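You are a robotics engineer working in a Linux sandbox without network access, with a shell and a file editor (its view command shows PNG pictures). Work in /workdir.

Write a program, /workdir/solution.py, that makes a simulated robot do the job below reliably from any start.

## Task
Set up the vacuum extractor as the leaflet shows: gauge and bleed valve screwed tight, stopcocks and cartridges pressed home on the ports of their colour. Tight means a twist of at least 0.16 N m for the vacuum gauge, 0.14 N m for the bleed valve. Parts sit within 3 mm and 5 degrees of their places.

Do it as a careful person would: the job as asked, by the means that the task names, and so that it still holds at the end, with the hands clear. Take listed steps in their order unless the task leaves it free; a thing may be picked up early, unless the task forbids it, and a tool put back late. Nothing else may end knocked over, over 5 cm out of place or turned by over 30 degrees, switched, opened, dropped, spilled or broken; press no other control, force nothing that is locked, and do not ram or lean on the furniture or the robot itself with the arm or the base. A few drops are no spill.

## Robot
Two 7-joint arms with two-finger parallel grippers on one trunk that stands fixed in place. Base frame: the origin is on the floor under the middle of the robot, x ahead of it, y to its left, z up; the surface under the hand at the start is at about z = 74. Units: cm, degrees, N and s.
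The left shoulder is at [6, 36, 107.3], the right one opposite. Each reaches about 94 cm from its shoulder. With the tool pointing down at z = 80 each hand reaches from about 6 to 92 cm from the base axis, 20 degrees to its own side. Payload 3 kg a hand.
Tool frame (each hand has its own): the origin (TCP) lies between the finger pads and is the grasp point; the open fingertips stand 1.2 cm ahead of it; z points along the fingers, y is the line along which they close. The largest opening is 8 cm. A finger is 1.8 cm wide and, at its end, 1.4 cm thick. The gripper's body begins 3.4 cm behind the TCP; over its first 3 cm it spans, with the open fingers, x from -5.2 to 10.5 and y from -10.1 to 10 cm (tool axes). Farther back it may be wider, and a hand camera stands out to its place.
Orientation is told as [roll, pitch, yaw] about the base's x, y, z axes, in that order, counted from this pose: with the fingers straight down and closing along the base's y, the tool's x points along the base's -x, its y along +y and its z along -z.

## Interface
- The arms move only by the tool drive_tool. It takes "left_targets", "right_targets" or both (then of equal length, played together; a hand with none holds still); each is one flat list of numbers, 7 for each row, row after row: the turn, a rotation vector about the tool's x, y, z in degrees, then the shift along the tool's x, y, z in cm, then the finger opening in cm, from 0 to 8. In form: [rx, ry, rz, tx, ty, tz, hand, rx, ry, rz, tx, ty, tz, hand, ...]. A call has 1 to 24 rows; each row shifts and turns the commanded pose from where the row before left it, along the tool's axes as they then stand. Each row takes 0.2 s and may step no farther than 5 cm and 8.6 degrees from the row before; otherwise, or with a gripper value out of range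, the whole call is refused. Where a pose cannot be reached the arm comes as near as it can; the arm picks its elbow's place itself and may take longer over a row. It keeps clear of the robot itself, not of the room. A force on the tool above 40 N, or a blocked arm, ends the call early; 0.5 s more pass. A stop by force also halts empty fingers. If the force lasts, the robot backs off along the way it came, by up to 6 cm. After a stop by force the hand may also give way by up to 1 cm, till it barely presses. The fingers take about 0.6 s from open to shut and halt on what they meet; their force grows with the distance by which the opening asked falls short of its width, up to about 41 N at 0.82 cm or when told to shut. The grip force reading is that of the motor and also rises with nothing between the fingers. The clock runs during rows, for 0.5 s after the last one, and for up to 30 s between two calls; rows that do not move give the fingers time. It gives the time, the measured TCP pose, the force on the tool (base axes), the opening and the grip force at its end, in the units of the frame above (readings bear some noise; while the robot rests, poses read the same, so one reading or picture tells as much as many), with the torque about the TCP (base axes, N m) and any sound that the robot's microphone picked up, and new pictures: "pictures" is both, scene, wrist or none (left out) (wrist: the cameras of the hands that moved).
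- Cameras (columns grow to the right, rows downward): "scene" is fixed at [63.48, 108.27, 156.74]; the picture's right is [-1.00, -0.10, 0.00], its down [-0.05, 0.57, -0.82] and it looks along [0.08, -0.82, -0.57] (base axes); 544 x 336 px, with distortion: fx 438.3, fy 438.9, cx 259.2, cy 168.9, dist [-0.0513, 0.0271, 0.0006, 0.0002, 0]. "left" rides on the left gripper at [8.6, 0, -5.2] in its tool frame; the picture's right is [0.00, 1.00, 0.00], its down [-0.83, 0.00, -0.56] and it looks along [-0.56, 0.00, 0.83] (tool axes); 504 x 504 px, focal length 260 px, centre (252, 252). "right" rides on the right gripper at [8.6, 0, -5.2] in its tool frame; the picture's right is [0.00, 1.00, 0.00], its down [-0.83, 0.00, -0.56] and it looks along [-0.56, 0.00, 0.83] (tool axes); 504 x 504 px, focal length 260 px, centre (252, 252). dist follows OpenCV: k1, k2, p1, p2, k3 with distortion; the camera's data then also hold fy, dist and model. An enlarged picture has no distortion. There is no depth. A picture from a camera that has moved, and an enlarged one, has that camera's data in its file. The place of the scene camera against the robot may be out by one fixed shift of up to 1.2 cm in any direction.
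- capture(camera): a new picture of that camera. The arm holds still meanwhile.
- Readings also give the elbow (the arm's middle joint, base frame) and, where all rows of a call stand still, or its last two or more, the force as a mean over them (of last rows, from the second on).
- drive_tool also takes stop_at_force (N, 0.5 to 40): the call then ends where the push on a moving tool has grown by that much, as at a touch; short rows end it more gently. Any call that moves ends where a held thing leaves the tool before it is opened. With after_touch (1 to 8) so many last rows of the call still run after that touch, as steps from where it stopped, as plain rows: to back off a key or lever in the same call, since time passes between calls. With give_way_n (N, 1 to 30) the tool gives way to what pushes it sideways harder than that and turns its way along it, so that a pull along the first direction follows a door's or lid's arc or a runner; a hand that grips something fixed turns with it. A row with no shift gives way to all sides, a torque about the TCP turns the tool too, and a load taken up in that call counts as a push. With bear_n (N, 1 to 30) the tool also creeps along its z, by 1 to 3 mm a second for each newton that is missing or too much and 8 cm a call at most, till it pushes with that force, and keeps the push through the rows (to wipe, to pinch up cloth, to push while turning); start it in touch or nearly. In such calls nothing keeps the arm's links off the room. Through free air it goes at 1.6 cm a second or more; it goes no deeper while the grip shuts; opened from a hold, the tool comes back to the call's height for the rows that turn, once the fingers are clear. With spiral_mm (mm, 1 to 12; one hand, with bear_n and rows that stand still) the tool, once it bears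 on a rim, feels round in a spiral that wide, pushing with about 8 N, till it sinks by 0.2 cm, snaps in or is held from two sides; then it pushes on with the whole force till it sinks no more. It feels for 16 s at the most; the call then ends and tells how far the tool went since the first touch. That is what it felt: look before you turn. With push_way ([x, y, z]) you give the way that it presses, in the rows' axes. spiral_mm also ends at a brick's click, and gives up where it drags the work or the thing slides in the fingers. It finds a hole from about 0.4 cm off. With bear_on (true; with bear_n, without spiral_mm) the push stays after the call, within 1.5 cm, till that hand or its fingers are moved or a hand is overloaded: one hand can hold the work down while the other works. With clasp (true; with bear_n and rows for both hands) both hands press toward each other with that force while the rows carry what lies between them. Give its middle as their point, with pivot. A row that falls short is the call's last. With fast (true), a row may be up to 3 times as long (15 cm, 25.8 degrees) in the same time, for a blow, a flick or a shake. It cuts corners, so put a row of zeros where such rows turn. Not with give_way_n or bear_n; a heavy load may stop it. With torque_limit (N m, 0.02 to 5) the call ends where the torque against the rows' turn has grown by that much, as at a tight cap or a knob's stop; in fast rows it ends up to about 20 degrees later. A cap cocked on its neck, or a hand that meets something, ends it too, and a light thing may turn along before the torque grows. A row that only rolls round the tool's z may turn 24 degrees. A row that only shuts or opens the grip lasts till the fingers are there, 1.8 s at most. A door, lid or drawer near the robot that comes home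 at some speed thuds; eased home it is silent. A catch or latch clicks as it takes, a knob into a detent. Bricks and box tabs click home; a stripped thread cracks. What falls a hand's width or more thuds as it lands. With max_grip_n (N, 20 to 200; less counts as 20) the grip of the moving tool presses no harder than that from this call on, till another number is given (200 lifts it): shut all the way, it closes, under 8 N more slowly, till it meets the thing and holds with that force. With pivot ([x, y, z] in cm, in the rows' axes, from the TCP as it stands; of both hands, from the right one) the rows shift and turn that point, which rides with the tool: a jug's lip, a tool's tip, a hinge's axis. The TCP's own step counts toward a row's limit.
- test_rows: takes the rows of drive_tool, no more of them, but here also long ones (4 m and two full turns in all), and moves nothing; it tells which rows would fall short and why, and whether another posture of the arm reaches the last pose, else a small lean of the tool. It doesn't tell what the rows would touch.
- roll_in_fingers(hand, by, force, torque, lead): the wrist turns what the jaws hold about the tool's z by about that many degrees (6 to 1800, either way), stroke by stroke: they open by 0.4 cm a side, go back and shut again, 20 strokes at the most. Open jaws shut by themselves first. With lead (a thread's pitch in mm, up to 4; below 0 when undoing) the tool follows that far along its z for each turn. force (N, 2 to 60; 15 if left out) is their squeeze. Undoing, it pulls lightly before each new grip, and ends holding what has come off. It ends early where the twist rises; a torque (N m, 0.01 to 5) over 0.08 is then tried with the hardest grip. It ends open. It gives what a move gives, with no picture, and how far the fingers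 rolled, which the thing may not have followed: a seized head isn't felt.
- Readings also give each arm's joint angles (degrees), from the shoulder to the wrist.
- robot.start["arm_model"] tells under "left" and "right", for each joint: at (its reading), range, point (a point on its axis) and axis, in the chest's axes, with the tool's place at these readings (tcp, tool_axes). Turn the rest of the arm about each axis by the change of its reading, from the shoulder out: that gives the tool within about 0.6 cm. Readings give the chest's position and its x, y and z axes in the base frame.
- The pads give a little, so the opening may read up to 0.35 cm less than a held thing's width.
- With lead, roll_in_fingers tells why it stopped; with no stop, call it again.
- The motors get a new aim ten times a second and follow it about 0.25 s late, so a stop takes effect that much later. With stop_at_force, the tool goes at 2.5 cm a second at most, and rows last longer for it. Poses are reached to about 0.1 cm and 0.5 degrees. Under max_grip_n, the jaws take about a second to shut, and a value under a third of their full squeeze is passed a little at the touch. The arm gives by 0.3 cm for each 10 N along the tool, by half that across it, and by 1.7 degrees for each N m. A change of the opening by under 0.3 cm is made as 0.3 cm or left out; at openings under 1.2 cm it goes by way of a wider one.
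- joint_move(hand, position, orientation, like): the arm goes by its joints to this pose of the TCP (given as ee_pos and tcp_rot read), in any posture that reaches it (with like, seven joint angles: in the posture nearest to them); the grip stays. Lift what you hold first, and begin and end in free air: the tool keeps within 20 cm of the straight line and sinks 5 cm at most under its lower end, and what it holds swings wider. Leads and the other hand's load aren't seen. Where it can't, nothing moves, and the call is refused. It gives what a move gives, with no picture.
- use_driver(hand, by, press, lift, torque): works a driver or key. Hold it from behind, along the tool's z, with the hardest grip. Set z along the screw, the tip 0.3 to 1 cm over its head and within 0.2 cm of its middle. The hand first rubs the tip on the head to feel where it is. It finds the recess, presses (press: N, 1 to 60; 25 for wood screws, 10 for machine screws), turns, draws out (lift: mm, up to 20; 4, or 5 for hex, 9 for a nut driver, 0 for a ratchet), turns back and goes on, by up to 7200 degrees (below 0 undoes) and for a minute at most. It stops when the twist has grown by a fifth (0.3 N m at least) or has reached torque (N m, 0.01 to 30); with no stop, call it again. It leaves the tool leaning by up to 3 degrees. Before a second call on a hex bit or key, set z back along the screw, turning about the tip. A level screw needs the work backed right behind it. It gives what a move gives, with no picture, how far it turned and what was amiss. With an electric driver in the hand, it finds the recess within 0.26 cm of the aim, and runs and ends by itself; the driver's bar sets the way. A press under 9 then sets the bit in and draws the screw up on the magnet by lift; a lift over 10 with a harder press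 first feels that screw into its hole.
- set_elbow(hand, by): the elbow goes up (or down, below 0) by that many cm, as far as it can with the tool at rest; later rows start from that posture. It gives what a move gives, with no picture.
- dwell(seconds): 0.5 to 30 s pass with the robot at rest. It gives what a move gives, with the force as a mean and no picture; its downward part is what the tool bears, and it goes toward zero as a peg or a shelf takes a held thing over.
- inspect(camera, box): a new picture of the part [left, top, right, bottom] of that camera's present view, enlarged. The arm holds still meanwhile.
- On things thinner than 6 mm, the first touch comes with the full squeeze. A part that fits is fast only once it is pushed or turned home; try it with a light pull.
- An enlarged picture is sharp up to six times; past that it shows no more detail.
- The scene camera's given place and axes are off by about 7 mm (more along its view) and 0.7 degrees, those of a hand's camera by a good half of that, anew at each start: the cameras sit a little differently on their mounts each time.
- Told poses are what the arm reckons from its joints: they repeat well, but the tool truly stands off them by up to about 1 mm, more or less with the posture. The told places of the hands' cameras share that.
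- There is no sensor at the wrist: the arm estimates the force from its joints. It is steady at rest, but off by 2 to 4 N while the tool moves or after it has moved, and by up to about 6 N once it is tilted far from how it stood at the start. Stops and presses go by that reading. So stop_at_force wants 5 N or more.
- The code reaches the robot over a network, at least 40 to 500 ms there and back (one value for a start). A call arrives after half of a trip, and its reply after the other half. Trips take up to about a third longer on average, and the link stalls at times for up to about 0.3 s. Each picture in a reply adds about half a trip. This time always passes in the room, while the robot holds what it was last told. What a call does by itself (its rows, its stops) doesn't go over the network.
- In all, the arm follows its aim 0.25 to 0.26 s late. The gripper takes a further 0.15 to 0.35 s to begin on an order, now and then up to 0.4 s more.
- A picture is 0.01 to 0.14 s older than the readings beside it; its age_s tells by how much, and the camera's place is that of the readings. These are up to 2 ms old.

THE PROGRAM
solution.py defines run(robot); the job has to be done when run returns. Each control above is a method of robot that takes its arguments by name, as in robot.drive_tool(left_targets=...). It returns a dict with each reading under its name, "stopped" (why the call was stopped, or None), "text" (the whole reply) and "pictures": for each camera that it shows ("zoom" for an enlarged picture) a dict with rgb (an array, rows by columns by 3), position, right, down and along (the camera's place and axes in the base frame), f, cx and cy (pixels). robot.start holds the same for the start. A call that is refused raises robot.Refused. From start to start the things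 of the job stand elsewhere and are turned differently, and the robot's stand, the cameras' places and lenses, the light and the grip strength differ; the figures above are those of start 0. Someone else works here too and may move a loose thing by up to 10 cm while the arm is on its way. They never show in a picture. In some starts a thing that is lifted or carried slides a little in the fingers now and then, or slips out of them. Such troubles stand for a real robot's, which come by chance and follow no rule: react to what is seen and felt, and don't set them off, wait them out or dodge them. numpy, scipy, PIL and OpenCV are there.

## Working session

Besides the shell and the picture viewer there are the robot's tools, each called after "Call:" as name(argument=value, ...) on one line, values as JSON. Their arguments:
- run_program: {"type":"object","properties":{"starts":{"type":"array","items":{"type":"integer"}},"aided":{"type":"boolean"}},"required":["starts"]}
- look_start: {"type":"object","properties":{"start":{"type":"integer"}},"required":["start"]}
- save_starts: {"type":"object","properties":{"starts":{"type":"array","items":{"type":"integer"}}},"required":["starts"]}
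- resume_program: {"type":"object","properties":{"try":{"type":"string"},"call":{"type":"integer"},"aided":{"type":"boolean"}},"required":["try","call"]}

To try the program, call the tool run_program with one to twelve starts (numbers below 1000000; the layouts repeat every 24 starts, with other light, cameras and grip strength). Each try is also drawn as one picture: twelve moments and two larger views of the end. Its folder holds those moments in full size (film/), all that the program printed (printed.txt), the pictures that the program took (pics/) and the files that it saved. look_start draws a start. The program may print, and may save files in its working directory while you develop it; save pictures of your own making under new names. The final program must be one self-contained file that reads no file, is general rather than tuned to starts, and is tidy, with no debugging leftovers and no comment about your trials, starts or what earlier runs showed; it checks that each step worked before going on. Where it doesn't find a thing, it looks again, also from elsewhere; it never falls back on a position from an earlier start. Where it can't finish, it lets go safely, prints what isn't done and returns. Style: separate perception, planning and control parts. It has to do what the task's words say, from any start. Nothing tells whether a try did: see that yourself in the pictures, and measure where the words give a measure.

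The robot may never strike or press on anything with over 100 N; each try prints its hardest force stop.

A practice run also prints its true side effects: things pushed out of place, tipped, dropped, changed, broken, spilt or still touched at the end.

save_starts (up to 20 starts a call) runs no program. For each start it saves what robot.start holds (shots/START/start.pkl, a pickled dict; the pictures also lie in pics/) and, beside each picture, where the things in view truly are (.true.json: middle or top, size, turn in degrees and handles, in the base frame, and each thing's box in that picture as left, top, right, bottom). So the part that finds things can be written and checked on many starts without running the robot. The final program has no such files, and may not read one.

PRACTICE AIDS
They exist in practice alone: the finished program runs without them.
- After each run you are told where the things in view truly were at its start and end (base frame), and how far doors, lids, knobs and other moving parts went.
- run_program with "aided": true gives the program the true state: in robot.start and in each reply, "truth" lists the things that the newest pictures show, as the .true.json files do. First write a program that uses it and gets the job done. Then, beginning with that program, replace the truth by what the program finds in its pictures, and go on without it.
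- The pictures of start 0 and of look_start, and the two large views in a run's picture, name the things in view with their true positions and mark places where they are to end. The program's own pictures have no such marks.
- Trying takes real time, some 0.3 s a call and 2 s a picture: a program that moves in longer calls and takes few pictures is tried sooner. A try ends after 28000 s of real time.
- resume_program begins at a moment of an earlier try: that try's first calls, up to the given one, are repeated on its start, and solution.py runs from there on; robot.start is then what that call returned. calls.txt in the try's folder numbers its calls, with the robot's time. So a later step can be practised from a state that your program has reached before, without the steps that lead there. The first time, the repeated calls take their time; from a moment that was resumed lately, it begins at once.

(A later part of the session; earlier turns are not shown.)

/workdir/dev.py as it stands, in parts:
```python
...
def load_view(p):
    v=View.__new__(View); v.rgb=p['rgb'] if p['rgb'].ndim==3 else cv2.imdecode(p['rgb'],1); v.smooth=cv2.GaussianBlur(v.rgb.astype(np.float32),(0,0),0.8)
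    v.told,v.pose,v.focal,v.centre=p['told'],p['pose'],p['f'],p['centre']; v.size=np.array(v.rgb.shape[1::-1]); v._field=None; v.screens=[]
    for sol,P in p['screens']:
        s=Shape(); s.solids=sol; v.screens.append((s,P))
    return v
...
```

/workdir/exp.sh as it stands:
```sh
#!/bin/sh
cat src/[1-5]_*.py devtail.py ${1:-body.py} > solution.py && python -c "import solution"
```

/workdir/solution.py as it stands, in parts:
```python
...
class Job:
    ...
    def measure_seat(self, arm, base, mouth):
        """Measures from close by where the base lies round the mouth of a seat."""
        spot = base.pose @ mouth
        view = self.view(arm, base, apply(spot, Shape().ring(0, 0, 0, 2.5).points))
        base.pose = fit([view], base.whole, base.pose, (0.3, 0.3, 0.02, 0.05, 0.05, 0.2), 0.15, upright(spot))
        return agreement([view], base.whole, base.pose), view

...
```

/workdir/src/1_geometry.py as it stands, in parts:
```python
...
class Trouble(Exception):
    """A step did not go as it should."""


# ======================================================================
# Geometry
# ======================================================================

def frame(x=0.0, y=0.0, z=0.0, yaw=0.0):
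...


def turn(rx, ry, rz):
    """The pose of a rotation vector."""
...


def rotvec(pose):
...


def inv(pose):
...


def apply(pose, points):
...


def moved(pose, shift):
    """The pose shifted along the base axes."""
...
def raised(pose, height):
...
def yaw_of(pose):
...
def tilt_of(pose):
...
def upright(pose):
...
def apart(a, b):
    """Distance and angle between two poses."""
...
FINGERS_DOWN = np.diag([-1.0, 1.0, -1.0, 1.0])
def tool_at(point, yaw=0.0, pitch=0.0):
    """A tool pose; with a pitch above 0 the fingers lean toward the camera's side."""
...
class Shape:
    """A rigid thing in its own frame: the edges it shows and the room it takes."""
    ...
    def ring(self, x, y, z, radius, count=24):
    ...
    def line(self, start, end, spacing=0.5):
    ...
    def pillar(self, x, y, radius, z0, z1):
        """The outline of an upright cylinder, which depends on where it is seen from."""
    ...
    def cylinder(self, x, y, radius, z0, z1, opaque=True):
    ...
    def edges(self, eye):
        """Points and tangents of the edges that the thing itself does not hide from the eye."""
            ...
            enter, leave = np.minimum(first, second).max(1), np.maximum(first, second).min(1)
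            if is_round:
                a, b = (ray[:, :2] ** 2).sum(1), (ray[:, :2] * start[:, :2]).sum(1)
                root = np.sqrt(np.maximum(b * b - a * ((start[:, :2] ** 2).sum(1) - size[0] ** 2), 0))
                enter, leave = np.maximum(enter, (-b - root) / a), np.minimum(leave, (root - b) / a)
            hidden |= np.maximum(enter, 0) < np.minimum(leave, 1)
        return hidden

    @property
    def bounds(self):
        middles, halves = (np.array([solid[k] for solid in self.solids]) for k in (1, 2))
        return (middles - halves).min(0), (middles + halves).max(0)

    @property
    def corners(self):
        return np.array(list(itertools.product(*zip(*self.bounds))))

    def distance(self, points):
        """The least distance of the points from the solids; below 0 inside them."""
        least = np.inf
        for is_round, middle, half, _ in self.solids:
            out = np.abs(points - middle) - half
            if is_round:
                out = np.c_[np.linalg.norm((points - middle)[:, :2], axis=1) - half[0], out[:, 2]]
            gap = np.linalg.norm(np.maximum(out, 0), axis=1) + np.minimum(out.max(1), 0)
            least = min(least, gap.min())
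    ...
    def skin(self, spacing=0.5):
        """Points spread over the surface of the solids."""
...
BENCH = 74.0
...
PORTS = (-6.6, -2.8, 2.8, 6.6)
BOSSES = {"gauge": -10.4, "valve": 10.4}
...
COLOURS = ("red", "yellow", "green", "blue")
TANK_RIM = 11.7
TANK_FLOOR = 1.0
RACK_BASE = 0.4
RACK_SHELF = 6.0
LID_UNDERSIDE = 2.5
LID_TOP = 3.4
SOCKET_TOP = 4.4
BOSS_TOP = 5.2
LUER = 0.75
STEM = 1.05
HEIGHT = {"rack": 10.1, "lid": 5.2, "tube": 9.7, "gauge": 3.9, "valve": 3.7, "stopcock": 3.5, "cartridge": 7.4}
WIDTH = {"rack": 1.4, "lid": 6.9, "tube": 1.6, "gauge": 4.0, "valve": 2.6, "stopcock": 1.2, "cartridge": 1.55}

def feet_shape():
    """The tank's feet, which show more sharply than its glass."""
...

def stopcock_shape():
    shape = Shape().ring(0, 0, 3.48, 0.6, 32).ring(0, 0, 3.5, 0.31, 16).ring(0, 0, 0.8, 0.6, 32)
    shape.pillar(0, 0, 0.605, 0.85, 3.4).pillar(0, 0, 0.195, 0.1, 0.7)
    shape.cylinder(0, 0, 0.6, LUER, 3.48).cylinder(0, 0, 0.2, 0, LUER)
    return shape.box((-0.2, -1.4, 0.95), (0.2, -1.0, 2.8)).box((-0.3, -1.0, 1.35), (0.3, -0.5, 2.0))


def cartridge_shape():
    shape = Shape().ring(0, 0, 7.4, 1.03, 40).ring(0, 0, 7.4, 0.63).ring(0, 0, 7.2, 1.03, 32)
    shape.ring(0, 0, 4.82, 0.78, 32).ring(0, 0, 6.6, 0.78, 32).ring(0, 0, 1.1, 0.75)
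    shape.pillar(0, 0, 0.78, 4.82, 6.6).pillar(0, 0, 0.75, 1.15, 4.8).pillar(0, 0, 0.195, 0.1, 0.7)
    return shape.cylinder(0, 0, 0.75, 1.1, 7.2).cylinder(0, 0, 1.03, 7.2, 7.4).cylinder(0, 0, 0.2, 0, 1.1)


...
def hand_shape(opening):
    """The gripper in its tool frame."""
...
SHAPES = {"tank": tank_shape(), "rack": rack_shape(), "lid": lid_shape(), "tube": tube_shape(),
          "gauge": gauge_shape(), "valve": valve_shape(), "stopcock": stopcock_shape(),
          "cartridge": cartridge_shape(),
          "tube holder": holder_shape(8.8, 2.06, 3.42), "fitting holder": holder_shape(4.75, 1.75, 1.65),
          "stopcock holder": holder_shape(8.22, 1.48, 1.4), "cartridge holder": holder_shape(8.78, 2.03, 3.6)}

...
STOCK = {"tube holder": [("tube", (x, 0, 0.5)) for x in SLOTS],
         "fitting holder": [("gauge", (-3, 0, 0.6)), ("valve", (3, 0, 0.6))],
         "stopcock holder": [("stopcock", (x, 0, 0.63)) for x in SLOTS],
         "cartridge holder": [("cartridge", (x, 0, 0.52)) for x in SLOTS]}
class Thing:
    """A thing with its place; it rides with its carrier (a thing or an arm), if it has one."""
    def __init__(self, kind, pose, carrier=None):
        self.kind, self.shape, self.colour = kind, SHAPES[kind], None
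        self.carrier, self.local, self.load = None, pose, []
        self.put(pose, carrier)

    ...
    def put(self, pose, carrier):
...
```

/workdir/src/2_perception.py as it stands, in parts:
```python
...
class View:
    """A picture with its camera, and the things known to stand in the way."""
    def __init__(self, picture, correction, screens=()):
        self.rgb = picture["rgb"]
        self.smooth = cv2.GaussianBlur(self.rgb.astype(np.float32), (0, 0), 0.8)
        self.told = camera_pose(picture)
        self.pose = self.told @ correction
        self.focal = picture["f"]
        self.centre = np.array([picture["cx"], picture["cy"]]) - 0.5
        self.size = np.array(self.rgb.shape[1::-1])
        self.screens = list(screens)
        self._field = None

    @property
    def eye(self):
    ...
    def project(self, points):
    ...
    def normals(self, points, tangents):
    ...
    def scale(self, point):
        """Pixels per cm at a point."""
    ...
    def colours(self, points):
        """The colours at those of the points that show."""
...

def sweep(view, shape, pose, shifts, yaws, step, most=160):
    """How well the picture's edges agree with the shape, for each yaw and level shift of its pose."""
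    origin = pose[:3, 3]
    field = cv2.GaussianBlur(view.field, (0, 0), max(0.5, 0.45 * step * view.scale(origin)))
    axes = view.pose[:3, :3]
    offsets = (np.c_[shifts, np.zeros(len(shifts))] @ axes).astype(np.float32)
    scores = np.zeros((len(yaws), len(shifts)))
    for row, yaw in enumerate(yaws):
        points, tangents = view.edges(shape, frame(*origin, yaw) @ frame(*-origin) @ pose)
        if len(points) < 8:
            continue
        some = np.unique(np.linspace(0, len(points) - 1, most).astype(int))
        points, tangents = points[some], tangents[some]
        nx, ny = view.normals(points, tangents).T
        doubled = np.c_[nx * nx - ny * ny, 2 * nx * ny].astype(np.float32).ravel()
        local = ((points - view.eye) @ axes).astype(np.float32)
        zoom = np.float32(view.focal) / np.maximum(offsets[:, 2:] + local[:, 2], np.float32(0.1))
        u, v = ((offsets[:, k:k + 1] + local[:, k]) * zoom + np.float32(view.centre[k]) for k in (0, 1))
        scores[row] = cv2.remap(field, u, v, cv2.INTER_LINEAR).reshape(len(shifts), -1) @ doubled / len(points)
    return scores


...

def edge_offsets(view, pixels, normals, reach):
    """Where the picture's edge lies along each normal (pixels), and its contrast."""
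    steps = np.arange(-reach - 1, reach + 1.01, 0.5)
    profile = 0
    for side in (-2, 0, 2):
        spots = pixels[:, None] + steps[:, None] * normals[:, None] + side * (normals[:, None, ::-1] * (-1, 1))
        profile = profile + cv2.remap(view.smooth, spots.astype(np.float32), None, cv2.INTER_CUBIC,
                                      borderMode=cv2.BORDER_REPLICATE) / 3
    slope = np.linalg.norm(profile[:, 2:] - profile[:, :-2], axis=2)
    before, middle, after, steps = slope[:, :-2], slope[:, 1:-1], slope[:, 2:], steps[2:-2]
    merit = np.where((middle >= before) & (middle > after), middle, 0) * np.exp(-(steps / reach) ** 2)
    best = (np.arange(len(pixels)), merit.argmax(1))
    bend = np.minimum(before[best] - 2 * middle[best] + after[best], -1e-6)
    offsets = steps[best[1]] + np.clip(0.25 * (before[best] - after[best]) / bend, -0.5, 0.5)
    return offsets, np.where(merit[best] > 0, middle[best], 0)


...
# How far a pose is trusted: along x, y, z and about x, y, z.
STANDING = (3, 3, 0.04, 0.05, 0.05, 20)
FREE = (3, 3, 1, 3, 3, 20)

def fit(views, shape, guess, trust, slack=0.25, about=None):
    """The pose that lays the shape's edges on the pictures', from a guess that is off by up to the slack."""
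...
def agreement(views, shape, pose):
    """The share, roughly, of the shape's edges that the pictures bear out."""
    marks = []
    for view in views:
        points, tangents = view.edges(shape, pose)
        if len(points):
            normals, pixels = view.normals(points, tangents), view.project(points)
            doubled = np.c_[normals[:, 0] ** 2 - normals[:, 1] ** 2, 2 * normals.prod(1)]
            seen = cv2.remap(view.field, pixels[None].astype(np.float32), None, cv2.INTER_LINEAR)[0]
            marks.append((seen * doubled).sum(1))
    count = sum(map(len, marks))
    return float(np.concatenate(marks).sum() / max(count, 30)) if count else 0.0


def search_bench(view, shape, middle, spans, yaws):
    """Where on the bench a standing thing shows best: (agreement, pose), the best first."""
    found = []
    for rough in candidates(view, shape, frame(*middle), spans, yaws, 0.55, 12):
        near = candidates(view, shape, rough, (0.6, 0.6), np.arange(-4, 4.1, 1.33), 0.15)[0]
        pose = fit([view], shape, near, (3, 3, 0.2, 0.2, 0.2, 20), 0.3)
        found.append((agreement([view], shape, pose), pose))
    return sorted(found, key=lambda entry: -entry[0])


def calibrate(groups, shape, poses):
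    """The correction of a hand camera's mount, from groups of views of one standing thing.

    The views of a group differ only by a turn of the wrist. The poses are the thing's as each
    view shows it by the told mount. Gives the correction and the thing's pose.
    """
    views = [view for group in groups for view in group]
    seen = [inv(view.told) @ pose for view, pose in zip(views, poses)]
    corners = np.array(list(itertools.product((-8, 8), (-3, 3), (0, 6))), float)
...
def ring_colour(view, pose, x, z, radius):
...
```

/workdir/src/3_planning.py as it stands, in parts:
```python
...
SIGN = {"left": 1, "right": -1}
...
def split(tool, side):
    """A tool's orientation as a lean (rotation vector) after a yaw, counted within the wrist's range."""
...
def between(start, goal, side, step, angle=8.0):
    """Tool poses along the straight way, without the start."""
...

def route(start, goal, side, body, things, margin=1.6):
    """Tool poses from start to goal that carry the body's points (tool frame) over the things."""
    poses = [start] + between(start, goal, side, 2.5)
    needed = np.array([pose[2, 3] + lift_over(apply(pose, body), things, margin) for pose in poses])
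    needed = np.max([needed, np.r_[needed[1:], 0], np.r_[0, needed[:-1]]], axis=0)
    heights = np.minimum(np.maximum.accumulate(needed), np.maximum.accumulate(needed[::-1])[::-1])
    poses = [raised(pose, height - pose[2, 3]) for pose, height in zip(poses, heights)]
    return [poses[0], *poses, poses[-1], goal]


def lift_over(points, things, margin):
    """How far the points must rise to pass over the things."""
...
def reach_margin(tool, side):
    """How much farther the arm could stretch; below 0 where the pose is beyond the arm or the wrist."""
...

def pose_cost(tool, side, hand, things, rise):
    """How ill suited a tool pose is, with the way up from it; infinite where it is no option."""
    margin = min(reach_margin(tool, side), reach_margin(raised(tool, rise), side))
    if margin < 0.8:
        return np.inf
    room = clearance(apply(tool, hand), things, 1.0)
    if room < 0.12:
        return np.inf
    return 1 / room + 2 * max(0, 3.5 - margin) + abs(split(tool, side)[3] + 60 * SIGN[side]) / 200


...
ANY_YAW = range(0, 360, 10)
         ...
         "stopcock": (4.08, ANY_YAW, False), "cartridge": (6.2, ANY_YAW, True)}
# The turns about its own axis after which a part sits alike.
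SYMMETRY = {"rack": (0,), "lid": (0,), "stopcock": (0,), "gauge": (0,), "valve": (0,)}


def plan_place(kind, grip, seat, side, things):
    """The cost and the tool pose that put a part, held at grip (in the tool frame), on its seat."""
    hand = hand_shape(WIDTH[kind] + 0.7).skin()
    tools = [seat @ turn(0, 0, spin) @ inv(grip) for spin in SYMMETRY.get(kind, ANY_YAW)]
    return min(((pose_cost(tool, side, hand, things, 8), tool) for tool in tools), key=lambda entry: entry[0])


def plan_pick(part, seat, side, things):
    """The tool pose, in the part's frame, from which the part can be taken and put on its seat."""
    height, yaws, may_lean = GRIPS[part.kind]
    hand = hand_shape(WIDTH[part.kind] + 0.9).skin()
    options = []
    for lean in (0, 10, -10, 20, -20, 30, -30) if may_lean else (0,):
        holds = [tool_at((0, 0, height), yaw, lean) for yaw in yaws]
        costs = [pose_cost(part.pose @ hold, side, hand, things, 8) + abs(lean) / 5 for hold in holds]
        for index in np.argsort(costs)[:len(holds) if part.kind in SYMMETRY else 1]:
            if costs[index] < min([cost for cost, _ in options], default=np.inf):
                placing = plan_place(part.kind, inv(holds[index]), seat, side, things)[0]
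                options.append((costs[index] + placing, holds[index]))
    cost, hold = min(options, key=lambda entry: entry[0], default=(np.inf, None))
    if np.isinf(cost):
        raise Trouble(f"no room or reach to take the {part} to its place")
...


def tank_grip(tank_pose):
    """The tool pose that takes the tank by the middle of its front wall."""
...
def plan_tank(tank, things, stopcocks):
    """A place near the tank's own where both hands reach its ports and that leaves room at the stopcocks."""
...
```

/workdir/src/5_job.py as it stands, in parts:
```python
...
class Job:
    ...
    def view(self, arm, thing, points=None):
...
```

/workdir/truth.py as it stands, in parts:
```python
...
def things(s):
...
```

View /workdir/tmp/m.png

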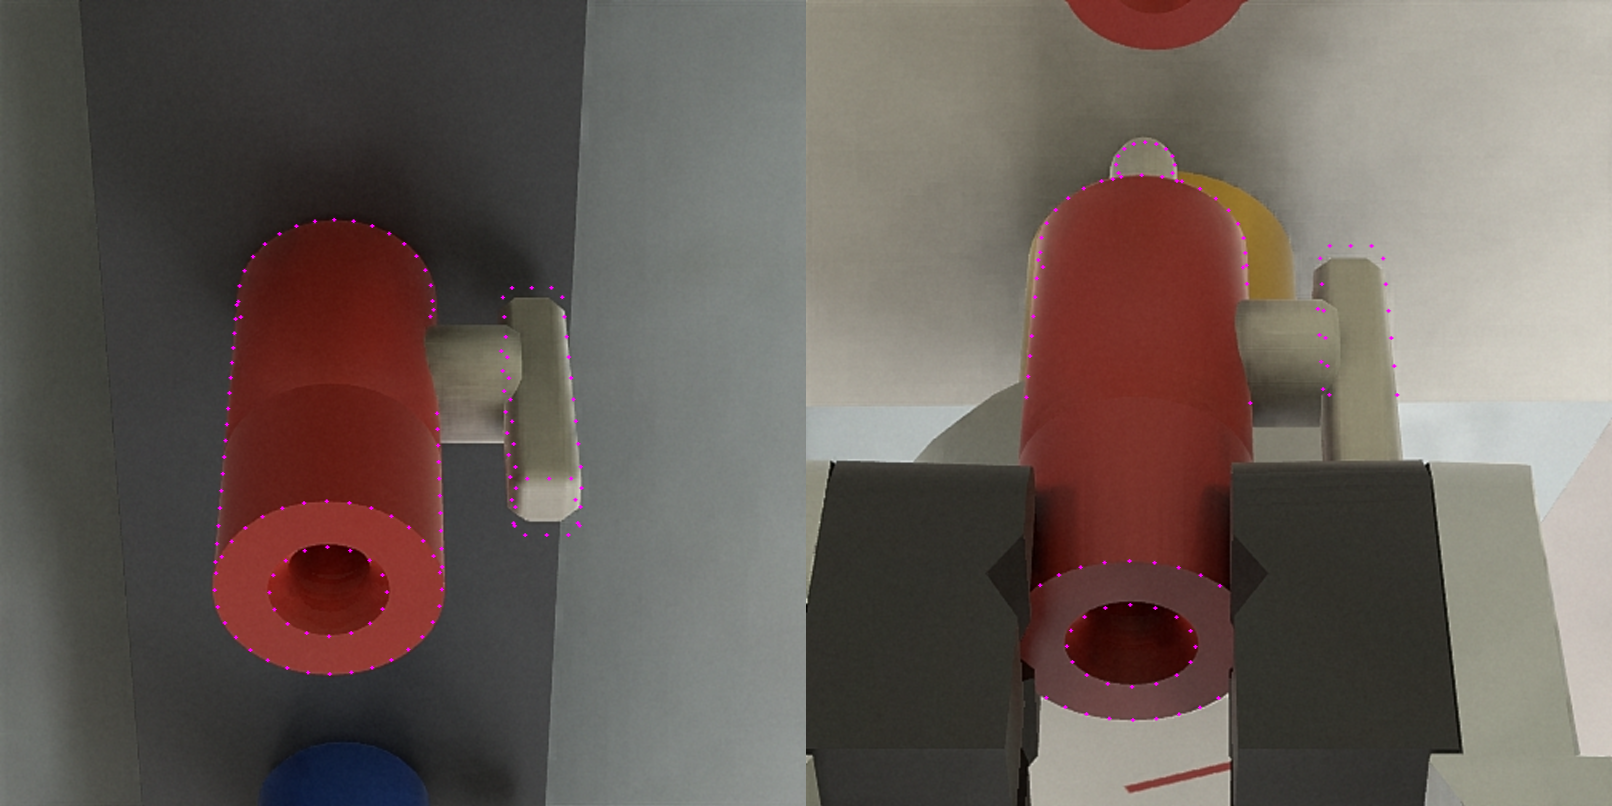

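```bash
cd /workdir && df -h . | tail -1 && du -sh runs && python - <<'EOF'
s=open('src/1_geometry.py').read()
a=s.index('def stopcock_shape'); b=s.index('def cartridge_shape')
s=s[:a]+'''def stopcock_shape():
    shape = Shape().ring(0, 0, 3.48, 0.6, 32).ring(0, 0, 3.5, 0.31, 16).ring(0, 0, 0.8, 0.6, 32)
    shape.pillar(0, 0, 0.605, 0.85, 3.4).ring(0, 0, 0, 0.19, 16).pillar(0, 0, 0.2, 0.1, 0.7)
    for side in (-1, 1):
        shape.line((0.18 * side, -1.37, 1.1), (0.18 * side, -1.37, 2.65), 0.2)
        shape.line((0.18 * side, -1.02, 2.1), (0.18 * side, -1.02, 2.65), 0.2)
        for z in (1.04, 2.7):
            shape.line((0.18 * side, -1.32, z), (0.18 * side, -1.07, z), 0.1)
    shape.cylinder(0, 0, 0.6, LUER, 3.48).cylinder(0, 0, 0.19, 0, LUER)
    return shape.box((-0.18, -1.37, 1.04), (0.18, -1.02, 2.72)).box((-0.28, -1.0, 1.35), (0.28, -0.5, 1.95))


'''+s[b:]
s=s.replace("ring(0, 0, 1.1, 0.75)\n","ring(0, 0, 1.1, 0.75).ring(0, 0, 0, 0.19, 16)\n").replace("cylinder(0, 0, 0.2, 0, 1.1)","cylinder(0, 0, 0.19, 0, 1.1)")
s=s.replace("LID_UNDERSIDE = 2.5\n","LID_UNDERSIDE = 2.4\n")
s=s.replace('''        self.kind, self.shape, self.colour = kind, SHAPES[kind], None
''','''        self.kind, self.shape, self.colour = kind, SHAPES[kind], None
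''')
s=s.replace('''    @property
    def family(self):''','''    @property
    def root(self):
        """The thing that stands on the bench and bears this one."""
        return self.carrier.root if isinstance(self.carrier, Thing) else self

    @property
    def family(self):''')
open('src/1_geometry.py','w').write(s)

s=open('src/2_perception.py').read()
a=s.index('def sweep('); b=s.index('def edge_offsets')
s=s[:a]+'''def sweep(view, shape, pose, shifts, blur, most=160):
    """How well the picture's edges agree with the shape, for each shift of its pose."""
    points, tangents = view.edges(shape, pose)
    if len(points) < 8:
        return np.zeros(len(shifts))
    some = np.unique(np.linspace(0, len(points) - 1, most).astype(int))
    points, tangents = points[some], tangents[some]
    axes = view.pose[:3, :3]
    local, offsets = np.float32((points - view.eye) @ axes), np.float32(shifts @ axes)
    zoom = np.float32(view.focal) / np.maximum(offsets[:, 2:] + local[:, 2], np.float32(0.1))
    u, v = ((offsets[:, k:k + 1] + local[:, k]) * zoom + np.float32(view.centre[k]) for k in (0, 1))
    seen = cv2.remap(view.field(blur), u, v, cv2.INTER_LINEAR).reshape(len(shifts), -1)
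    return seen @ np.float32(doubled(view.normals(points, tangents))).ravel() / len(points)


def doubled(directions):
    return np.c_[directions[:, 0] ** 2 - directions[:, 1] ** 2, 2 * directions.prod(1)]


def candidates(view, shape, poses, spans, step, count=1, axes=np.eye(3)[:2]):
    """Those of the poses, each shifted along two axes within the spans, that agree best with the picture."""
    ranges = (np.arange(-round(span / step), round(span / step) + 1) * step for span in spans)
    shifts = np.stack(np.meshgrid(*ranges), -1).reshape(-1, 2) @ axes
    blur = 0.45 * step * view.scale(poses[0][:3, 3])
    scores = np.array([sweep(view, shape, pose, shifts, blur) for pose in poses])
    found = []
    for _ in range(count):
        row, column = np.unravel_index(scores.argmax(), scores.shape)
        found.append(moved(poses[row], shifts[column]))
        alike = [apart(pose, poses[row])[1] < 10 for pose in poses]
        scores[np.ix_(alike, np.linalg.norm(shifts - shifts[column], axis=1) < 2.5 * step)] = -1
    return found


def spun(pose, angles):
    """The pose turned about the upright through its origin, by each of the angles."""
    return [frame(*pose[:3, 3], angle) @ frame(*-pose[:3, 3]) @ pose for angle in angles]


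'''+s[b:]
s=s.replace('''    @property
    def field(self):
        """Edge directions as doubled angles; the length saturates at 1 with the contrast."""
        if self._field is None:
            gx, gy = (cv2.Sobel(self.smooth, cv2.CV_32F, *order, scale=1 / 8) for order in ((1, 0), (0, 1)))
            field = np.dstack([(gx * gx - gy * gy).sum(2), (2 * gx * gy).sum(2)])
            power = np.linalg.norm(field, axis=2, keepdims=True)
            self._field = field / (power + max(6.0, 10 * float(np.median(power))))
        return self._field
''','''    def field(self, blur=0.0):
        """Edge directions as doubled angles; the length saturates at 1 with the contrast."""
        if not self.fields:
            gx, gy = (cv2.Sobel(self.smooth, cv2.CV_32F, *order, scale=1 / 8) for order in ((1, 0), (0, 1)))
            field = np.dstack([(gx * gx - gy * gy).sum(2), (2 * gx * gy).sum(2)])
            power = np.linalg.norm(field, axis=2, keepdims=True)
            self.fields[0] = field / (power + max(6.0, 10 * float(np.median(power))))
        blur = round(2 * blur) / 2
        if blur not in self.fields:
            self.fields[blur] = cv2.GaussianBlur(self.fields[0], (0, 0), blur)
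        return self.fields[blur]
''').replace("        self._field = None\n","        self.fields = {}\n")
s=s.replace('''            normals, pixels = view.normals(points, tangents), view.project(points)
            doubled = np.c_[normals[:, 0] ** 2 - normals[:, 1] ** 2, 2 * normals.prod(1)]
            seen = cv2.remap(view.field, pixels[None].astype(np.float32), None, cv2.INTER_LINEAR)[0]
            marks.append((seen * doubled).sum(1))''','''            seen = cv2.remap(view.field(), np.float32(view.project(points))[None], None, cv2.INTER_LINEAR)[0]
            marks.append((seen * doubled(view.normals(points, tangents))).sum(1))''')
s=s.replace("STANDING = (3, 3, 0.04, 0.05, 0.05, 20)\nFREE = (3, 3, 1, 3, 3, 20)","STANDING = (3, 3, 0.06, 0.1, 0.1, 20)\nFREE = (3, 3, 1, 3, 3, 20)")
a=s.index('def search_bench'); b=s.index('def calibrate')
s=s[:a]+'''def standing(pose):
    return frame(*pose[:2, 3], BENCH, yaw_of(pose))


def best_fit(view, shape, guesses, trust, slack, about=None):
    """The agreement and the pose of the best fit; the first guess has the benefit of the doubt."""
    poses = [fit([view], shape, guess, trust, slack, about) for guess in guesses]
    marks = [agreement([view], shape, pose) for pose in poses]
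    best = np.argmax(np.add(marks, 0.05 * (np.arange(len(marks)) == 0)))
    return marks[best], poses[best]


def fit_standing(view, shape, pose):
    """Agreement and pose of a thing that stands on the bench within about 2 cm of a pose."""
    pose = standing(pose)
    rough = candidates(view, shape, spun(pose, range(-5, 6)), (2, 2), 0.2)[0]
    return best_fit(view, shape, [pose, rough], STANDING, 0.25)


def fit_held(view, shape, pose, tool):
    """Agreement and pose of a part that may have slid and swung between the pads."""
    swung = [tool @ turn(0, angle, 0) @ inv(tool) @ pose for angle in np.arange(-15, 15.1, 1.5)]
    rough = candidates(view, shape, swung, (0.8, 1.4), 0.08, 3, tool[:3, [0, 2]].T)
    return best_fit(view, shape, [pose, *rough], (0.15, 0.05, 0.15, 0.5, 2, 1.5), 0.15, tool)


def search_bench(view, shape, middle, spans):
    """Where on the bench a thing that faces the robot shows best: (agreement, pose), the best first."""
    found = []
    for rough in candidates(view, shape, spun(frame(*middle, BENCH), range(-170, -9, 4)), spans, 0.55, 12):
        near = candidates(view, shape, spun(rough, np.arange(-4, 4.1, 1.33)), (0.6, 0.6), 0.15)
        found.append(best_fit(view, shape, near, (3, 3, 0.2, 0.2, 0.2, 20), 0.3))
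    return sorted(found, key=lambda entry: -entry[0])


'''+s[b:]
open('src/2_perception.py','w').write(s)

s=open('src/3_planning.py').read()
s=s.replace('''def route(start, goal, side, body, things, margin=1.6):
    """Tool poses from start to goal that carry the body's points (tool frame) over the things."""
    poses = [start] + between(start, goal, side, 2.5)
    needed = np.array([pose[2, 3] + lift_over(apply(pose, body), things, margin) for pose in poses])
''','''def route(start, goal, side, body, things, floor, margin=1.5):
    """Tool poses from start to goal that carry the body's points (tool frame) over the floor and the things."""
    poses = [start] + between(start, goal, side, 3.0)
    clouds = [apply(pose, body) for pose in poses]
    needed = np.array([pose[2, 3] + max(lift_over(points, things, margin), floor - points[:, 2].min())
                       for pose, points in zip(poses, clouds)])
''').replace("    return [poses[0], *poses, poses[-1], goal]","    return [poses[0], *poses, poses[-1], goal, goal]")
s=s.replace('''    hand = hand_shape(WIDTH[kind] + 0.7).skin()''','''    hand = hand_points(WIDTH[kind] + 0.7)''').replace('''    hand = hand_shape(WIDTH[part.kind] + 0.9).skin()''','''    hand = hand_points(WIDTH[part.kind] + 0.9)''')
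s=s.replace('''def pose_cost(''','''def hand_points(opening):
    """The gripper's skin, closely spaced near the fingers."""
    fine, coarse = hand_shape(opening).skin(0.5), hand_shape(opening).skin(1.5)
    return np.vstack([fine[fine[:, 2] > -5], coarse[coarse[:, 2] <= -5]])


def pose_cost(''')
s=s.replace("+ abs(lean) / 5 for hold","+ max(lean, -1.5 * lean) / 5 for hold")
s=s.replace('''SYMMETRY = {"rack": (0,), "lid": (0,), "stopcock": (0,), "gauge": (0,), "valve": (0,)}
''','''ROUND = ("tube", "cartridge")
''').replace("# The turns about its own axis after which a part sits alike.\n","# These sit alike however they are turned about their axis.\n")
s=s.replace("for spin in SYMMETRY.get(kind, ANY_YAW)]","for spin in (ANY_YAW if kind in ROUND else (0,))]").replace("[:len(holds) if part.kind in SYMMETRY else 1]","[:1 if part.kind in ROUND else None]")
open('src/3_planning.py','w').write(s)
EOF
cat > src/4_control.py <<'EOF'


# ======================================================================
# Control
# ======================================================================

class Arm:
    """One arm with its gripper and camera."""

    def __init__(self, robot, side, readings):
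        self.robot, self.side, self.readings = robot, side, readings
        self.jaws, self.load, self.heard = 8.0, [], ""
        self.mount = frame(8.6, 0, -5.2) @ turn(0, -34.1, 0) @ turn(0, 0, 90)
        self.correction = np.eye(4)

    def read(self, name):
        return np.array(self.readings[f"{self.side}_{name}"], float)

    @property
    def pose(self):
        pose = frame(*self.read("ee_pos"))
        pose[:3, :3] = Rotation.from_euler("xyz", self.read("tcp_rot"), degrees=True).as_matrix()
        return pose @ FINGERS_DOWN

    @property
    def opening(self):
        return float(self.read("opening"))

    def holds(self, thing):
        return self.jaws == 0 and -0.45 < self.opening - WIDTH[thing.kind] < 0.25

    def call(self, control, **arguments):
        """Gives the reason why the call was stopped, or None."""
        reply = getattr(self.robot, control)(**arguments)
        self.readings.update(reply)
        self.heard += str(reply.get("heard", ""))
        return reply["stopped"]

    def drive(self, rows, **options):
        """Plays the rows; tells whether they were stopped."""
        for first in range(0, len(rows), 24):
            targets = [float(value) for row in rows[first:first + 24] for value in (*row, self.jaws)]
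            stopped = self.call("drive_tool", **{f"{self.side}_targets": targets}, **options)
            for thing in self.load:
                if not self.holds(thing):
                    raise Trouble(f"the {thing} slipped from the fingers")
            if stopped:
                return True
        return False

    def feel(self, *goals, step=4.0, **options):
        """Moves through the poses; tells whether something stopped the hand."""
        poses = [self.pose]
        for goal in goals:
            poses += between(poses[-1], goal, self.side, step)
        steps = [inv(before) @ after for before, after in zip(poses, poses[1:])]
        return self.drive([np.r_[rotvec(one), one[:3, 3]] for one in steps], **options)

    def move(self, *goals, **options):
        if self.feel(*goals, **options):
            raise Trouble(f"the {self.side} hand met something on its way")

    def rise(self, height, step=1.5):
        self.move(*[raised(self.pose, height)] * 2, step=step)

    def grip(self, opening):
        self.jaws = float(np.clip(opening, 0, 8))
        self.drive([np.zeros(6)] * 6)

    def screw(self, lead, torque):
        """Turns what the fingers hold clockwise, stroke by stroke; tells whether the twist reached the torque."""
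        for _ in range(5):
            stopped = self.call("roll_in_fingers", hand=self.side, by=1080, force=15, torque=torque, lead=lead)
            self.jaws = min(8.0, self.opening)
            if stopped:
                return "rose to the torque" in stopped
        return False

    def look(self, points=None, screens=()):
        """A picture of the hand's camera, enlarged round the points."""
        box = [0, 0, 504, 504]
        if points is not None:
            local = apply(inv(self.pose @ self.mount @ self.correction), points)
            pixels = np.clip(252 + 260 * local[:, :2] / np.maximum(local[:, 2:], 1), 0, 504)
            half = np.clip(np.ptp(pixels, axis=0).max() / 2 + 10, 42, 252)
            middle = np.clip((pixels.min(0) + pixels.max(0)) / 2, half, 504 - half)
            box = [int(value) for value in (*middle - half, *middle + half)]
        picture = self.robot.inspect(camera=self.side, box=box)["pictures"]["zoom"]
        return View(picture, self.correction, [(hand_shape(self.opening), self.pose), *screens])
EOF
sed -i 's/^WIDTH = {"rack": 1.4, /WIDTH = {"tank": 0.6, "rack": 1.4, /' src/1_geometry.py; grep -n "^WIDTH" src/1_geometry.py
```

```text
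/dev/vda        252G  1.8G   80G   3% /
388M	runs
226:WIDTH = {"tank": 0.6, "rack": 1.4, "lid": 6.9, "tube": 1.6, "gauge": 4.0, "valve": 2.6, "stopcock": 1.2, "cartridge": 1.55}
```

```bash
cd /workdir && cat > src/5_job.py <<'EOF'


# ======================================================================
# The job
# ======================================================================

STANDS = {"left": ("tank", "rack", "tube holder", "fitting holder"),
          "right": ("lid", "stopcock holder", "cartridge holder")}
# The agreement from which one picture is enough to tell where a thing stands.
SURE = {"tank": 0.42, "rack": 0.62, "lid": 0.68, "tube holder": 0.45, "fitting holder": 0.5,
        "stopcock holder": 0.64, "cartridge holder": 0.6}
# How far a part goes down from the mouth of its seat, and how much of that may be left once it has entered.
DEPTH = {"rack": (TANK_RIM - TANK_FLOOR, 0.25), "tube": (RACK_SHELF - RACK_BASE, 0.3), "lid": (LID_UNDERSIDE, 0.25),
         "gauge": (STEM, 0.7), "valve": (STEM, 0.88), "stopcock": (0.7, 0.4), "cartridge": (0.7, 0.4)}
# Lead in mm and the wrist's twist, which lies above the part's by the friction of the joint.
THREADS = {"gauge": (1.0, 0.34), "valve": (2.0, 0.27)}


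class Job:
    def __init__(self, robot):
        readings = dict(robot.start)
        self.left, self.right = (Arm(robot, side, readings) for side in SIGN)
        self.things, self.named, self.ports = [], {}, {}

    def others(self, *things):
        left_out = [part for thing in things for part in thing.family]
        return [thing for thing in self.things if thing not in left_out]

    # ---- getting about

    def travel(self, arm, goal):
        self.park(self.right if arm is self.left else self.left)
        self.follow_route(arm, goal)

    def park(self, arm):
        rest = tool_at((52, 42 * SIGN[arm.side], 110), -30 * SIGN[arm.side])
        if apart(arm.pose, rest)[0] > 2:
            self.follow_route(arm, rest)

    def follow_route(self, arm, goal):
        body = np.vstack([hand_shape(max(arm.jaws, arm.opening)).skin(1.2)]
                         + [apply(part.local, part.shape.skin(1.0)) for part in arm.load])
        far = np.linalg.norm((goal - arm.pose)[:2, 3]) > 5
        floor = BENCH + (TANK_RIM + 1.5 if far else 0)
        arm.move(*route(arm.pose, goal, arm.side, body, self.others(*arm.load), floor))

    # ---- looking

    def view(self, arm, thing, points):
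        return arm.look(points, [(other.shape, other.pose) for other in self.others(thing)])

    def search(self, arm, things, middle, spans):
        """Looks for standing things round a place, from one viewpoint after another."""
        sightings, sign = {thing: [] for thing in things}, SIGN[arm.side]
        x, y = np.clip(middle[0] - 2, 55, 71), sign * np.clip(sign * middle[1], 6, 45)
        for dx, dy, yaw in ((0, 0, 0), (-4, 7, -50), (-7, -3, 35), (-8, 4, -120)):
            self.travel(arm, tool_at((x + dx, y + sign * dy, 109), sign * yaw, 15))
            view = arm.look(None, [(part.shape, part.pose) for part in arm.load])
            for thing, earlier in list(sightings.items()):
                mark, pose = search_bench(view, thing.whole, middle, spans)[0]
                if mark > SURE[thing.kind] or any(mark > 0.3 and apart(pose, seen)[0] < 1.5 for seen in earlier):
                    thing.pose = standing(pose)
                    del sightings[thing]
                earlier.append(pose)
            if not sightings:
                return view
        raise Trouble(f"the {next(iter(sightings))} is not to be found")

    def survey(self, arm, target):
        """Finds the things on the arm's side and calibrates its camera on one of them."""
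        things = [Thing(kind, np.eye(4)) for kind in STANDS[arm.side]]
        for thing in things:
            for kind, place in STOCK.get(thing.kind, ()):
                Thing(kind, frame(*place), thing)
        view = self.search(arm, things, (73, 19 * SIGN[arm.side]), (22, 28))
        self.named.update((thing.kind, thing) for thing in things)
        self.things += [part for thing in things for part in thing.family]
        target = self.named[target]
        for _ in range(3):
            if self.calibrate(arm, target):
                break
            self.search(arm, [target], target.pose[:2, 3], (13, 13))
        else:
            raise Trouble(f"the {arm.side} camera could not be calibrated")
        view.pose = view.told @ arm.correction
        for thing in things:
            if thing is not target:
                thing.pose = fit_standing(view, thing.whole, thing.pose)[1]

    def calibrate(self, arm, thing):
        groups, poses = [], []
        for height, yaws in ((24, (0, -90, -180)), (16, (-180, -90))):
            groups.append([])
            for yaw in yaws:
                self.travel(arm, tool_at(thing.pose[:3, 3] + (0, 0, height), yaw * SIGN[arm.side]))
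                view = arm.look()
                rough = candidates(view, thing.shape, spun(thing.pose, range(-4, 5)), (2.4, 2.4), 0.2)[0]
                groups[-1].append(view)
                poses.append(fit([view], thing.shape, rough, (3, 3, 1, 1, 1, 20), 0.4))
                if agreement([view], thing.shape, poses[-1]) < 0.5:
                    return False
        correction, pose = calibrate(groups, thing.shape, poses)
        if min(agreement([view], thing.shape, pose) for group in groups for view in group) < 0.5:
            return False
        arm.correction, thing.pose = correction, pose
        return True

    def locate(self, arm, thing):
        """Measures where a thing stands, with all that it bears; tells whether it shows near its known place."""
        whole = thing.whole
        view = self.view(arm, thing, apply(thing.pose, whole.corners * (1.1, 1.3, 1)))
        mark, pose = fit_standing(view, whole, thing.pose)
        if mark > 0.45:
            thing.pose = fit([view], feet_shape(), pose, STANDING) if thing.kind == "tank" and not thing.load else pose
        return mark, view

    def sight(self, arm, thing, viewpoint):
        """Measures a standing thing from a viewpoint, given in its frame; looks farther if it has been moved."""
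        for _ in range(3):
            self.travel(arm, upright(thing.pose) @ viewpoint)
            before = thing.pose
            mark, view = self.locate(arm, thing)
            if mark < 0.45:
                self.search(arm, [thing], thing.pose[:2, 3], (13, 13))
                raise Moved(f"the {thing} has been moved")
            if apart(before, thing.pose)[0] < 1.2:
                return view
        raise Trouble(f"the {thing} does not keep its place")

    def measure(self, arm, part):
        """Measures from close by where a part stands on what bears it."""
        view = self.view(arm, part, apply(part.pose, part.shape.corners))
        mark, part.pose = best_fit(view, part.shape, [part.pose], (0.3, 0.3, 0.03, 0.3, 0.3, 2), 0.15)
        return mark, view

    def measure_held(self, arm, part):
        view = self.view(arm, part, apply(part.pose, part.shape.corners + (0, 0, -0.5)))
        mark, part.pose = fit_held(view, part.shape, part.pose, arm.pose)
        return mark, view

    def measure_seat(self, arm, base, mouth):
        """Measures from close by where the base lies round the mouth of a seat."""
        spot = base.pose @ mouth
        view = self.view(arm, base, apply(spot, Shape().ring(0, 0, 0, 2.5).points))
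        mark, base.pose = best_fit(view, base.whole, [base.pose], (0.3, 0.3, 0.02, 0.05, 0.05, 0.2), 0.15, upright(spot))
        return mark, view

    def measure_seated(self, arm, part):
        view = self.view(arm, part, apply(part.pose, part.shape.corners))
        mark, part.pose = best_fit(view, part.shape, [part.pose], (0.3, 0.3, 0.15, 2, 2, 5), 0.25)
        return mark, view

    def read_colours(self, arm, holder, z, radius):
        for yaw in (90, 130, 50, 90):
            try:
                view = self.sight(arm, holder, tool_at((0, -2, 20), yaw, 15))
            except Moved:
                continue
            for part in holder.load:
                part.colour = ring_colour(view, part.pose, 0, z, radius)
            if {part.colour for part in holder.load} == set(COLOURS):
                return
        raise Trouble(f"the colours in the {holder} are not clear")

    def read_ports(self, arm, lid):
        for yaw in (90, 130, 50, 90):
            try:
                view = self.sight(arm, lid, tool_at((0, 0, 19), yaw))
            except Moved:
                continue
            brass, black = (view.colours(apply(lid.pose, Shape().ring(x, 0, BOSS_TOP, 0.86).points)).sum()
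                            for x in BOSSES.values())
            if black > brass:
                lid.pose = lid.pose @ turn(0, 0, 180)
            self.ports = {ring_colour(view, lid.pose, x, LID_TOP, 0.95): x for x in PORTS}
            if set(self.ports) == set(COLOURS):
                return
        raise Trouble("the colours of the ports are not clear")

    # ---- handling

    def draw_tank(self):
        """Draws the tank to where both hands reach all its ports."""
        arm, tank = self.left, self.named["tank"]
        place = plan_tank(tank, self.others(tank), self.named["stopcock holder"].load)
        if apart(place, tank.pose)[0] < 1.5:
            return
        arm.jaws = 2.4
        self.sight(arm, tank, raised(tank_grip(np.eye(4)), 9))
        hold = tank_grip(upright(tank.pose))
        arm.move(raised(hold, 2.5))
        arm.move(hold, step=1, stop_at_force=8)
        arm.grip(0)
        tank.put(tank.pose, arm)
        goal = place @ inv(tank.local)
        arm.move(raised(arm.pose, 0.9), step=0.3)
        body = apply(tank.local, tank.shape.skin(1.0))
        arm.move(*route(raised(hold, 0.9), raised(goal, 0.9), "left", body, self.others(tank), BENCH, 1.2), step=1.5)
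        arm.move(raised(goal, 0.5))
        arm.move(raised(arm.pose, -0.9), step=0.2)
        tank.put(place, None)
        arm.grip(2.4)
        self.sight(arm, tank, raised(tank_grip(np.eye(4)), 9))

    def take(self, arm, part, seat):
        stand = part.root
        hold = plan_pick(part, seat, arm.side, self.others(part))
        arm.jaws = min(8, WIDTH[part.kind] + 1.1)
        over = inv(stand.pose) @ part.pose @ hold
        self.sight(arm, stand, raised(over, max(8, 15 - over[2, 3])))
        if stand is not part:
            arm.move(*[raised(part.pose @ hold, 3.5)] * 2)
            if self.measure(arm, part)[0] < 0.3:
                raise Trouble(f"the {part} is not in its place")
        goal = upright(part.pose) @ hold
        arm.move(raised(goal, 2.2))
        arm.move(goal, step=1, stop_at_force=7)
        arm.grip(0)
        part.put(part.pose, arm)
        arm.rise(4, 1.0)

    def bring(self, arm, part, base, seat):
        """Carries the part over its seat; gives the seat, turned as the part is to meet it."""
        height = DEPTH[part.kind][0] + 2
        tank = base.root
        tool = plan_place(part.kind, part.local, base.pose @ seat, arm.side, self.others(part))[1]
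        seat = inv(base.pose) @ tool @ part.local
        self.sight(arm, tank, raised(inv(tank.pose) @ tool, height) @ frame(-7 if base is tank else 0))
        if base is tank:
            self.travel(arm, raised(base.pose @ seat @ inv(part.local), height))
        self.measure_held(arm, part)
        if base is not tank:
            self.measure_seat(arm, base, raised(seat, DEPTH[part.kind][0]))
        return seat

    def insert(self, arm, part, base, seat, grope):
        depth, allowed = DEPTH[part.kind]
        goal = base.pose @ seat @ inv(part.local)
        arm.move(raised(goal, depth + 0.5))
        arm.heard = ""
        arm.feel(raised(goal, -0.3), step=0.5, stop_at_force=6)
        if grope and (arm.pose - goal)[2, 3] > allowed:
            arm.drive([np.zeros(6)] * 2, bear_n=8, spiral_mm=3, push_way=(-arm.pose[2, :3]).tolist())
            arm.feel(raised(arm.pose, (goal - arm.pose)[2, 3] - 0.3), step=0.5, stop_at_force=6)
        left = (arm.pose - goal)[2, 3]
        if left > allowed:
            arm.rise(depth + 1 - left)
            raise Trouble(f"the {part} stopped {left:.1f} cm short of its seat")

    def press_home(self, arm, part):
        for force in (20, 30):
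            if "snap" not in arm.heard:
                arm.feel(raised(arm.pose, -2.4), step=0.15, stop_at_force=force)
        if "snap" not in arm.heard:
            raise Trouble(f"the {part} did not snap home")

    def install(self, arm, part, base, seat):
        misses = 0
        for _ in range(7):
            try:
                if part.carrier is not arm:
                    self.take(arm, part, base.pose @ seat)
                seat = self.bring(arm, part, base, seat)
                misses += 1
                self.insert(arm, part, base, seat, misses > 1)
                if part.kind in ("stopcock", "cartridge"):
                    self.press_home(arm, part)
                part.put(base.pose @ seat, base)
                if part.kind not in THREADS:
                    arm.grip(WIDTH[part.kind] + 0.7)
                elif not arm.screw(*THREADS[part.kind]):
                    raise Trouble(f"the {part} does not get tight")
                arm.rise(4)
                mark = self.measure_seated(arm, part)[0]
                distance, angle = apart(seat, part.local)
                if mark < 0.3 or distance > 0.3:
                    raise Trouble(f"the {part} does not sit as it should")
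                part.local = frame(*part.local[:2, 3], seat[2, 3], yaw_of(part.local)) if base.kind == "tank" else seat
                return
            except Moved as trouble:
                print(trouble)
            except Trouble as trouble:
                print(trouble)
                self.recover(arm, part)
        raise Trouble(f"the {part} could not be fitted")

    def recover(self, arm, part):
        if not (part.carrier is arm and arm.holds(part)):
            raise Trouble("lost")

    # ---- the leaflet's steps

    def steps(self):
        left, right, named = self.left, self.right, self.named
        yield "survey right", lambda: (self.survey(right, "lid"), self.read_ports(right, named["lid"]))
        yield "survey left", lambda: self.survey(left, "rack")
        tank, rack, lid = named["tank"], named["rack"], named["lid"]
        yield "tank", self.draw_tank
        yield "rack", lambda: self.install(left, rack, tank, frame(0, 0, TANK_FLOOR))
        for x in sorted(PORTS, key=abs):
            yield "tube", lambda: self.install(left, max(named["tube holder"].load, key=lambda tube: reach_margin(
                tool_at(tube.pose[:3, 3]), "left")), rack, frame(x, 0, RACK_BASE))
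        yield "tank", self.draw_tank
        yield "lid", lambda: self.install(right, lid, tank, frame(0, 0, TANK_RIM - LID_UNDERSIDE))
        for kind, x in BOSSES.items():
            part = next(thing for thing in self.things if thing.kind == kind)
            yield kind, lambda: self.install(left, part, lid, frame(x, 0, BOSS_TOP - STEM))
        for kind, z, ring in (("stopcock", 3.7, (3.48, 0.46)), ("cartridge", 6.5, (5.7, 0.8))):
            yield "colours", lambda: self.read_colours(right, named[kind + " holder"], *ring)
            for colour, x in self.ports.items():
                part = next(thing for thing in self.things if (thing.kind, thing.colour) == (kind, colour))
                yield f"{colour} {kind}", lambda: self.install(right, part, lid, frame(x, 0, z))
        yield "park", lambda: self.park(right)
EOF
python - <<'EOF'
s=open('/workdir/src/1_geometry.py').read()
s=s.replace('''    """A step did not go as it should."""
''','''    """A step did not go as it should."""


class Moved(Trouble):
    """A thing has been found at another place, so what was planned for it no longer holds."""
''')
open('/workdir/src/1_geometry.py','w').write(s)
EOF
cat > devtail.py <<'EOF'


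# ---------------------------------------------------------------- dev only
import pickle as _pk, traceback as _tb, time as _time
LOG = []; NCALL = [0]
def say(arm, tag=''):
    r = arm.readings; h = arm.side
    print(tag, 'call', NCALL[0], 't', r['time'], r[h+'_ee_pos'], r[h+'_tcp_rot'], 'F', r[h+'_ft_force'], 'Tz', r[h+'_wrist_torque'][2], 'o', r[h+'_opening'], r[h+'_finger_force'], (r.get('stopped') or '')[:110], arm.heard)
def keep(view, tag, items=()):
    LOG.append(dict(tag=tag, rgb=cv2.imencode('.jpg', view.rgb, [1, 97, cv2.IMWRITE_JPEG_SAMPLING_FACTOR, cv2.IMWRITE_JPEG_SAMPLING_FACTOR_444])[1].ravel(), told=view.told, pose=view.pose, f=view.focal, centre=view.centre, screens=[(s.solids, p) for s, p in view.screens],
                    marks=[view.project(view.edges(s, p)[0]) for s, p in items], poses=[p for s, p in items], call=NCALL[0]))
def ps(p): return '(%.2f %.2f %.2f | yaw %.2f tilt %.2f)' % (*p[:3, 3], yaw_of(p), tilt_of(p))
def dump(): _pk.dump(LOG, open('log.pkl', 'wb'))
def _wrap(name):
    f = getattr(Job, name)
    def g(self, arm, thing, *a, **k):
        before = thing.pose.copy()
        out = f(self, arm, thing, *a, **k)
        mark, view = out
        d = inv(arm.pose if name == 'measure_held' else upright(before))
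        ch = (d @ thing.pose)[:3, 3] - (d @ before)[:3, 3]
        print('  [%d] %s %s %.2f %s change %s rot %s' % (len(LOG), name, thing, mark, ps(thing.pose), ch.round(2), rotvec(d @ thing.pose @ inv(before) @ inv(d)).round(2)))
        keep(view, f'{name} {thing}', [(thing.whole, thing.pose)]); LOG[-1]['tool'] = arm.pose; LOG[-1]['before'] = before
        return out
    setattr(Job, name, g)
for _n in ('locate', 'measure', 'measure_held', 'measure_seat', 'measure_seated'): _wrap(_n)
_sb = search_bench
def search_bench(view, shape, middle, spans):
    r = _sb(view, shape, middle, spans)
    print('  [%d] search %.2f %s next %.2f' % (len(LOG), r[0][0], ps(r[0][1]), max([b for b, Q in r if apart(Q, r[0][1])[0] > 1] + [0])))
    keep(view, 'search', [(shape, r[0][1])]); return r
_cal = calibrate
def calibrate(groups, shape, poses):
    c, P = _cal(groups, shape, poses)
    print('  calib', c[:3, 3].round(2), rotvec(c).round(2), ps(P), [round(agreement([v], shape, P), 2) for g in groups for v in g]); return c, P
_call = Arm.call
def _c(self, control, **a):
    s = _call(self, control, **a)
    if s or control != 'drive_tool' or self.readings.get('heard'): say(self, '    ' + control[:5] + ' ' + str({k: v for k, v in a.items() if 'targets' not in k and k != 'hand'}) + ' ' + str(self.readings.get('fingers rolled', '') if control != 'drive_tool' else ''))
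    self.readings.pop('heard', None)
    return s
Arm.call = _c
_ins = Job.insert
def _i(self, arm, part, base, seat, grope):
    try: _ins(self, arm, part, base, seat, grope)
    finally: print('    inserted', ps(inv(base.pose @ seat) @ part.pose), 'lean %.0f' % np.linalg.norm(split(arm.pose, arm.side)[:3]), 'yaw %.0f' % split(arm.pose, arm.side)[3], 'o', arm.opening)
Job.insert = _i
class Counted:
    def __init__(s, robot): s.r = robot; s.start = robot.start; s.Refused = robot.Refused
    def __getattr__(s, n):
        def f(**k): NCALL[0] += 1; return getattr(s.r, n)(**k)
        return f
def save_state(J, name='state.pkl'):
    idx = lambda c: J.things.index(c) if c in J.things else (c.side if c is not None else None)
    _pk.dump(dict(things=[(t.kind, t.colour, t.pose, idx(t.carrier)) for t in J.things], corr=[J.left.correction, J.right.correction], jaws=[J.left.jaws, J.right.jaws], ports=J.ports), open(name, 'wb'))
def load_state(J, S):
    J.things = [Thing(k, np.array(p)) for k, c, p, i in S['things']]
    for t, (k, c, p, i) in zip(J.things, S['things']):
        t.colour = c
        if i is not None: t.put(np.array(p), getattr(J, i) if isinstance(i, str) else J.things[i])
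        if k in sum(STANDS.values(), ()): J.named[k] = t
    J.left.correction, J.right.correction = map(np.array, S['corr']); J.left.jaws, J.right.jaws = S['jaws']; J.ports = S.get('ports', {})
EOF
cat > body.py <<'EOF'

def run(robot):
    J=Job(Counted(robot)); t0=_time.time()
    try:
        for i,(name,step) in enumerate(J.steps()):
            print('== %d %s call %d t %.0f real %.0f cpu %.0f'%(i,name,NCALL[0],J.left.readings['time'],_time.time()-t0,_time.process_time()))
            save_state(J,'state%d.pkl'%i); step()
        print('DONE')
    except Exception:
        print(_tb.format_exc()[-900:])
        for arm in (J.left,J.right): say(arm,'end'); keep(arm.look(),'end')
    finally: dump()
EOF
./exp.sh; sed -i 's/v._field=None/v.fields={}/' dev.py
```

```text
(no output)
```

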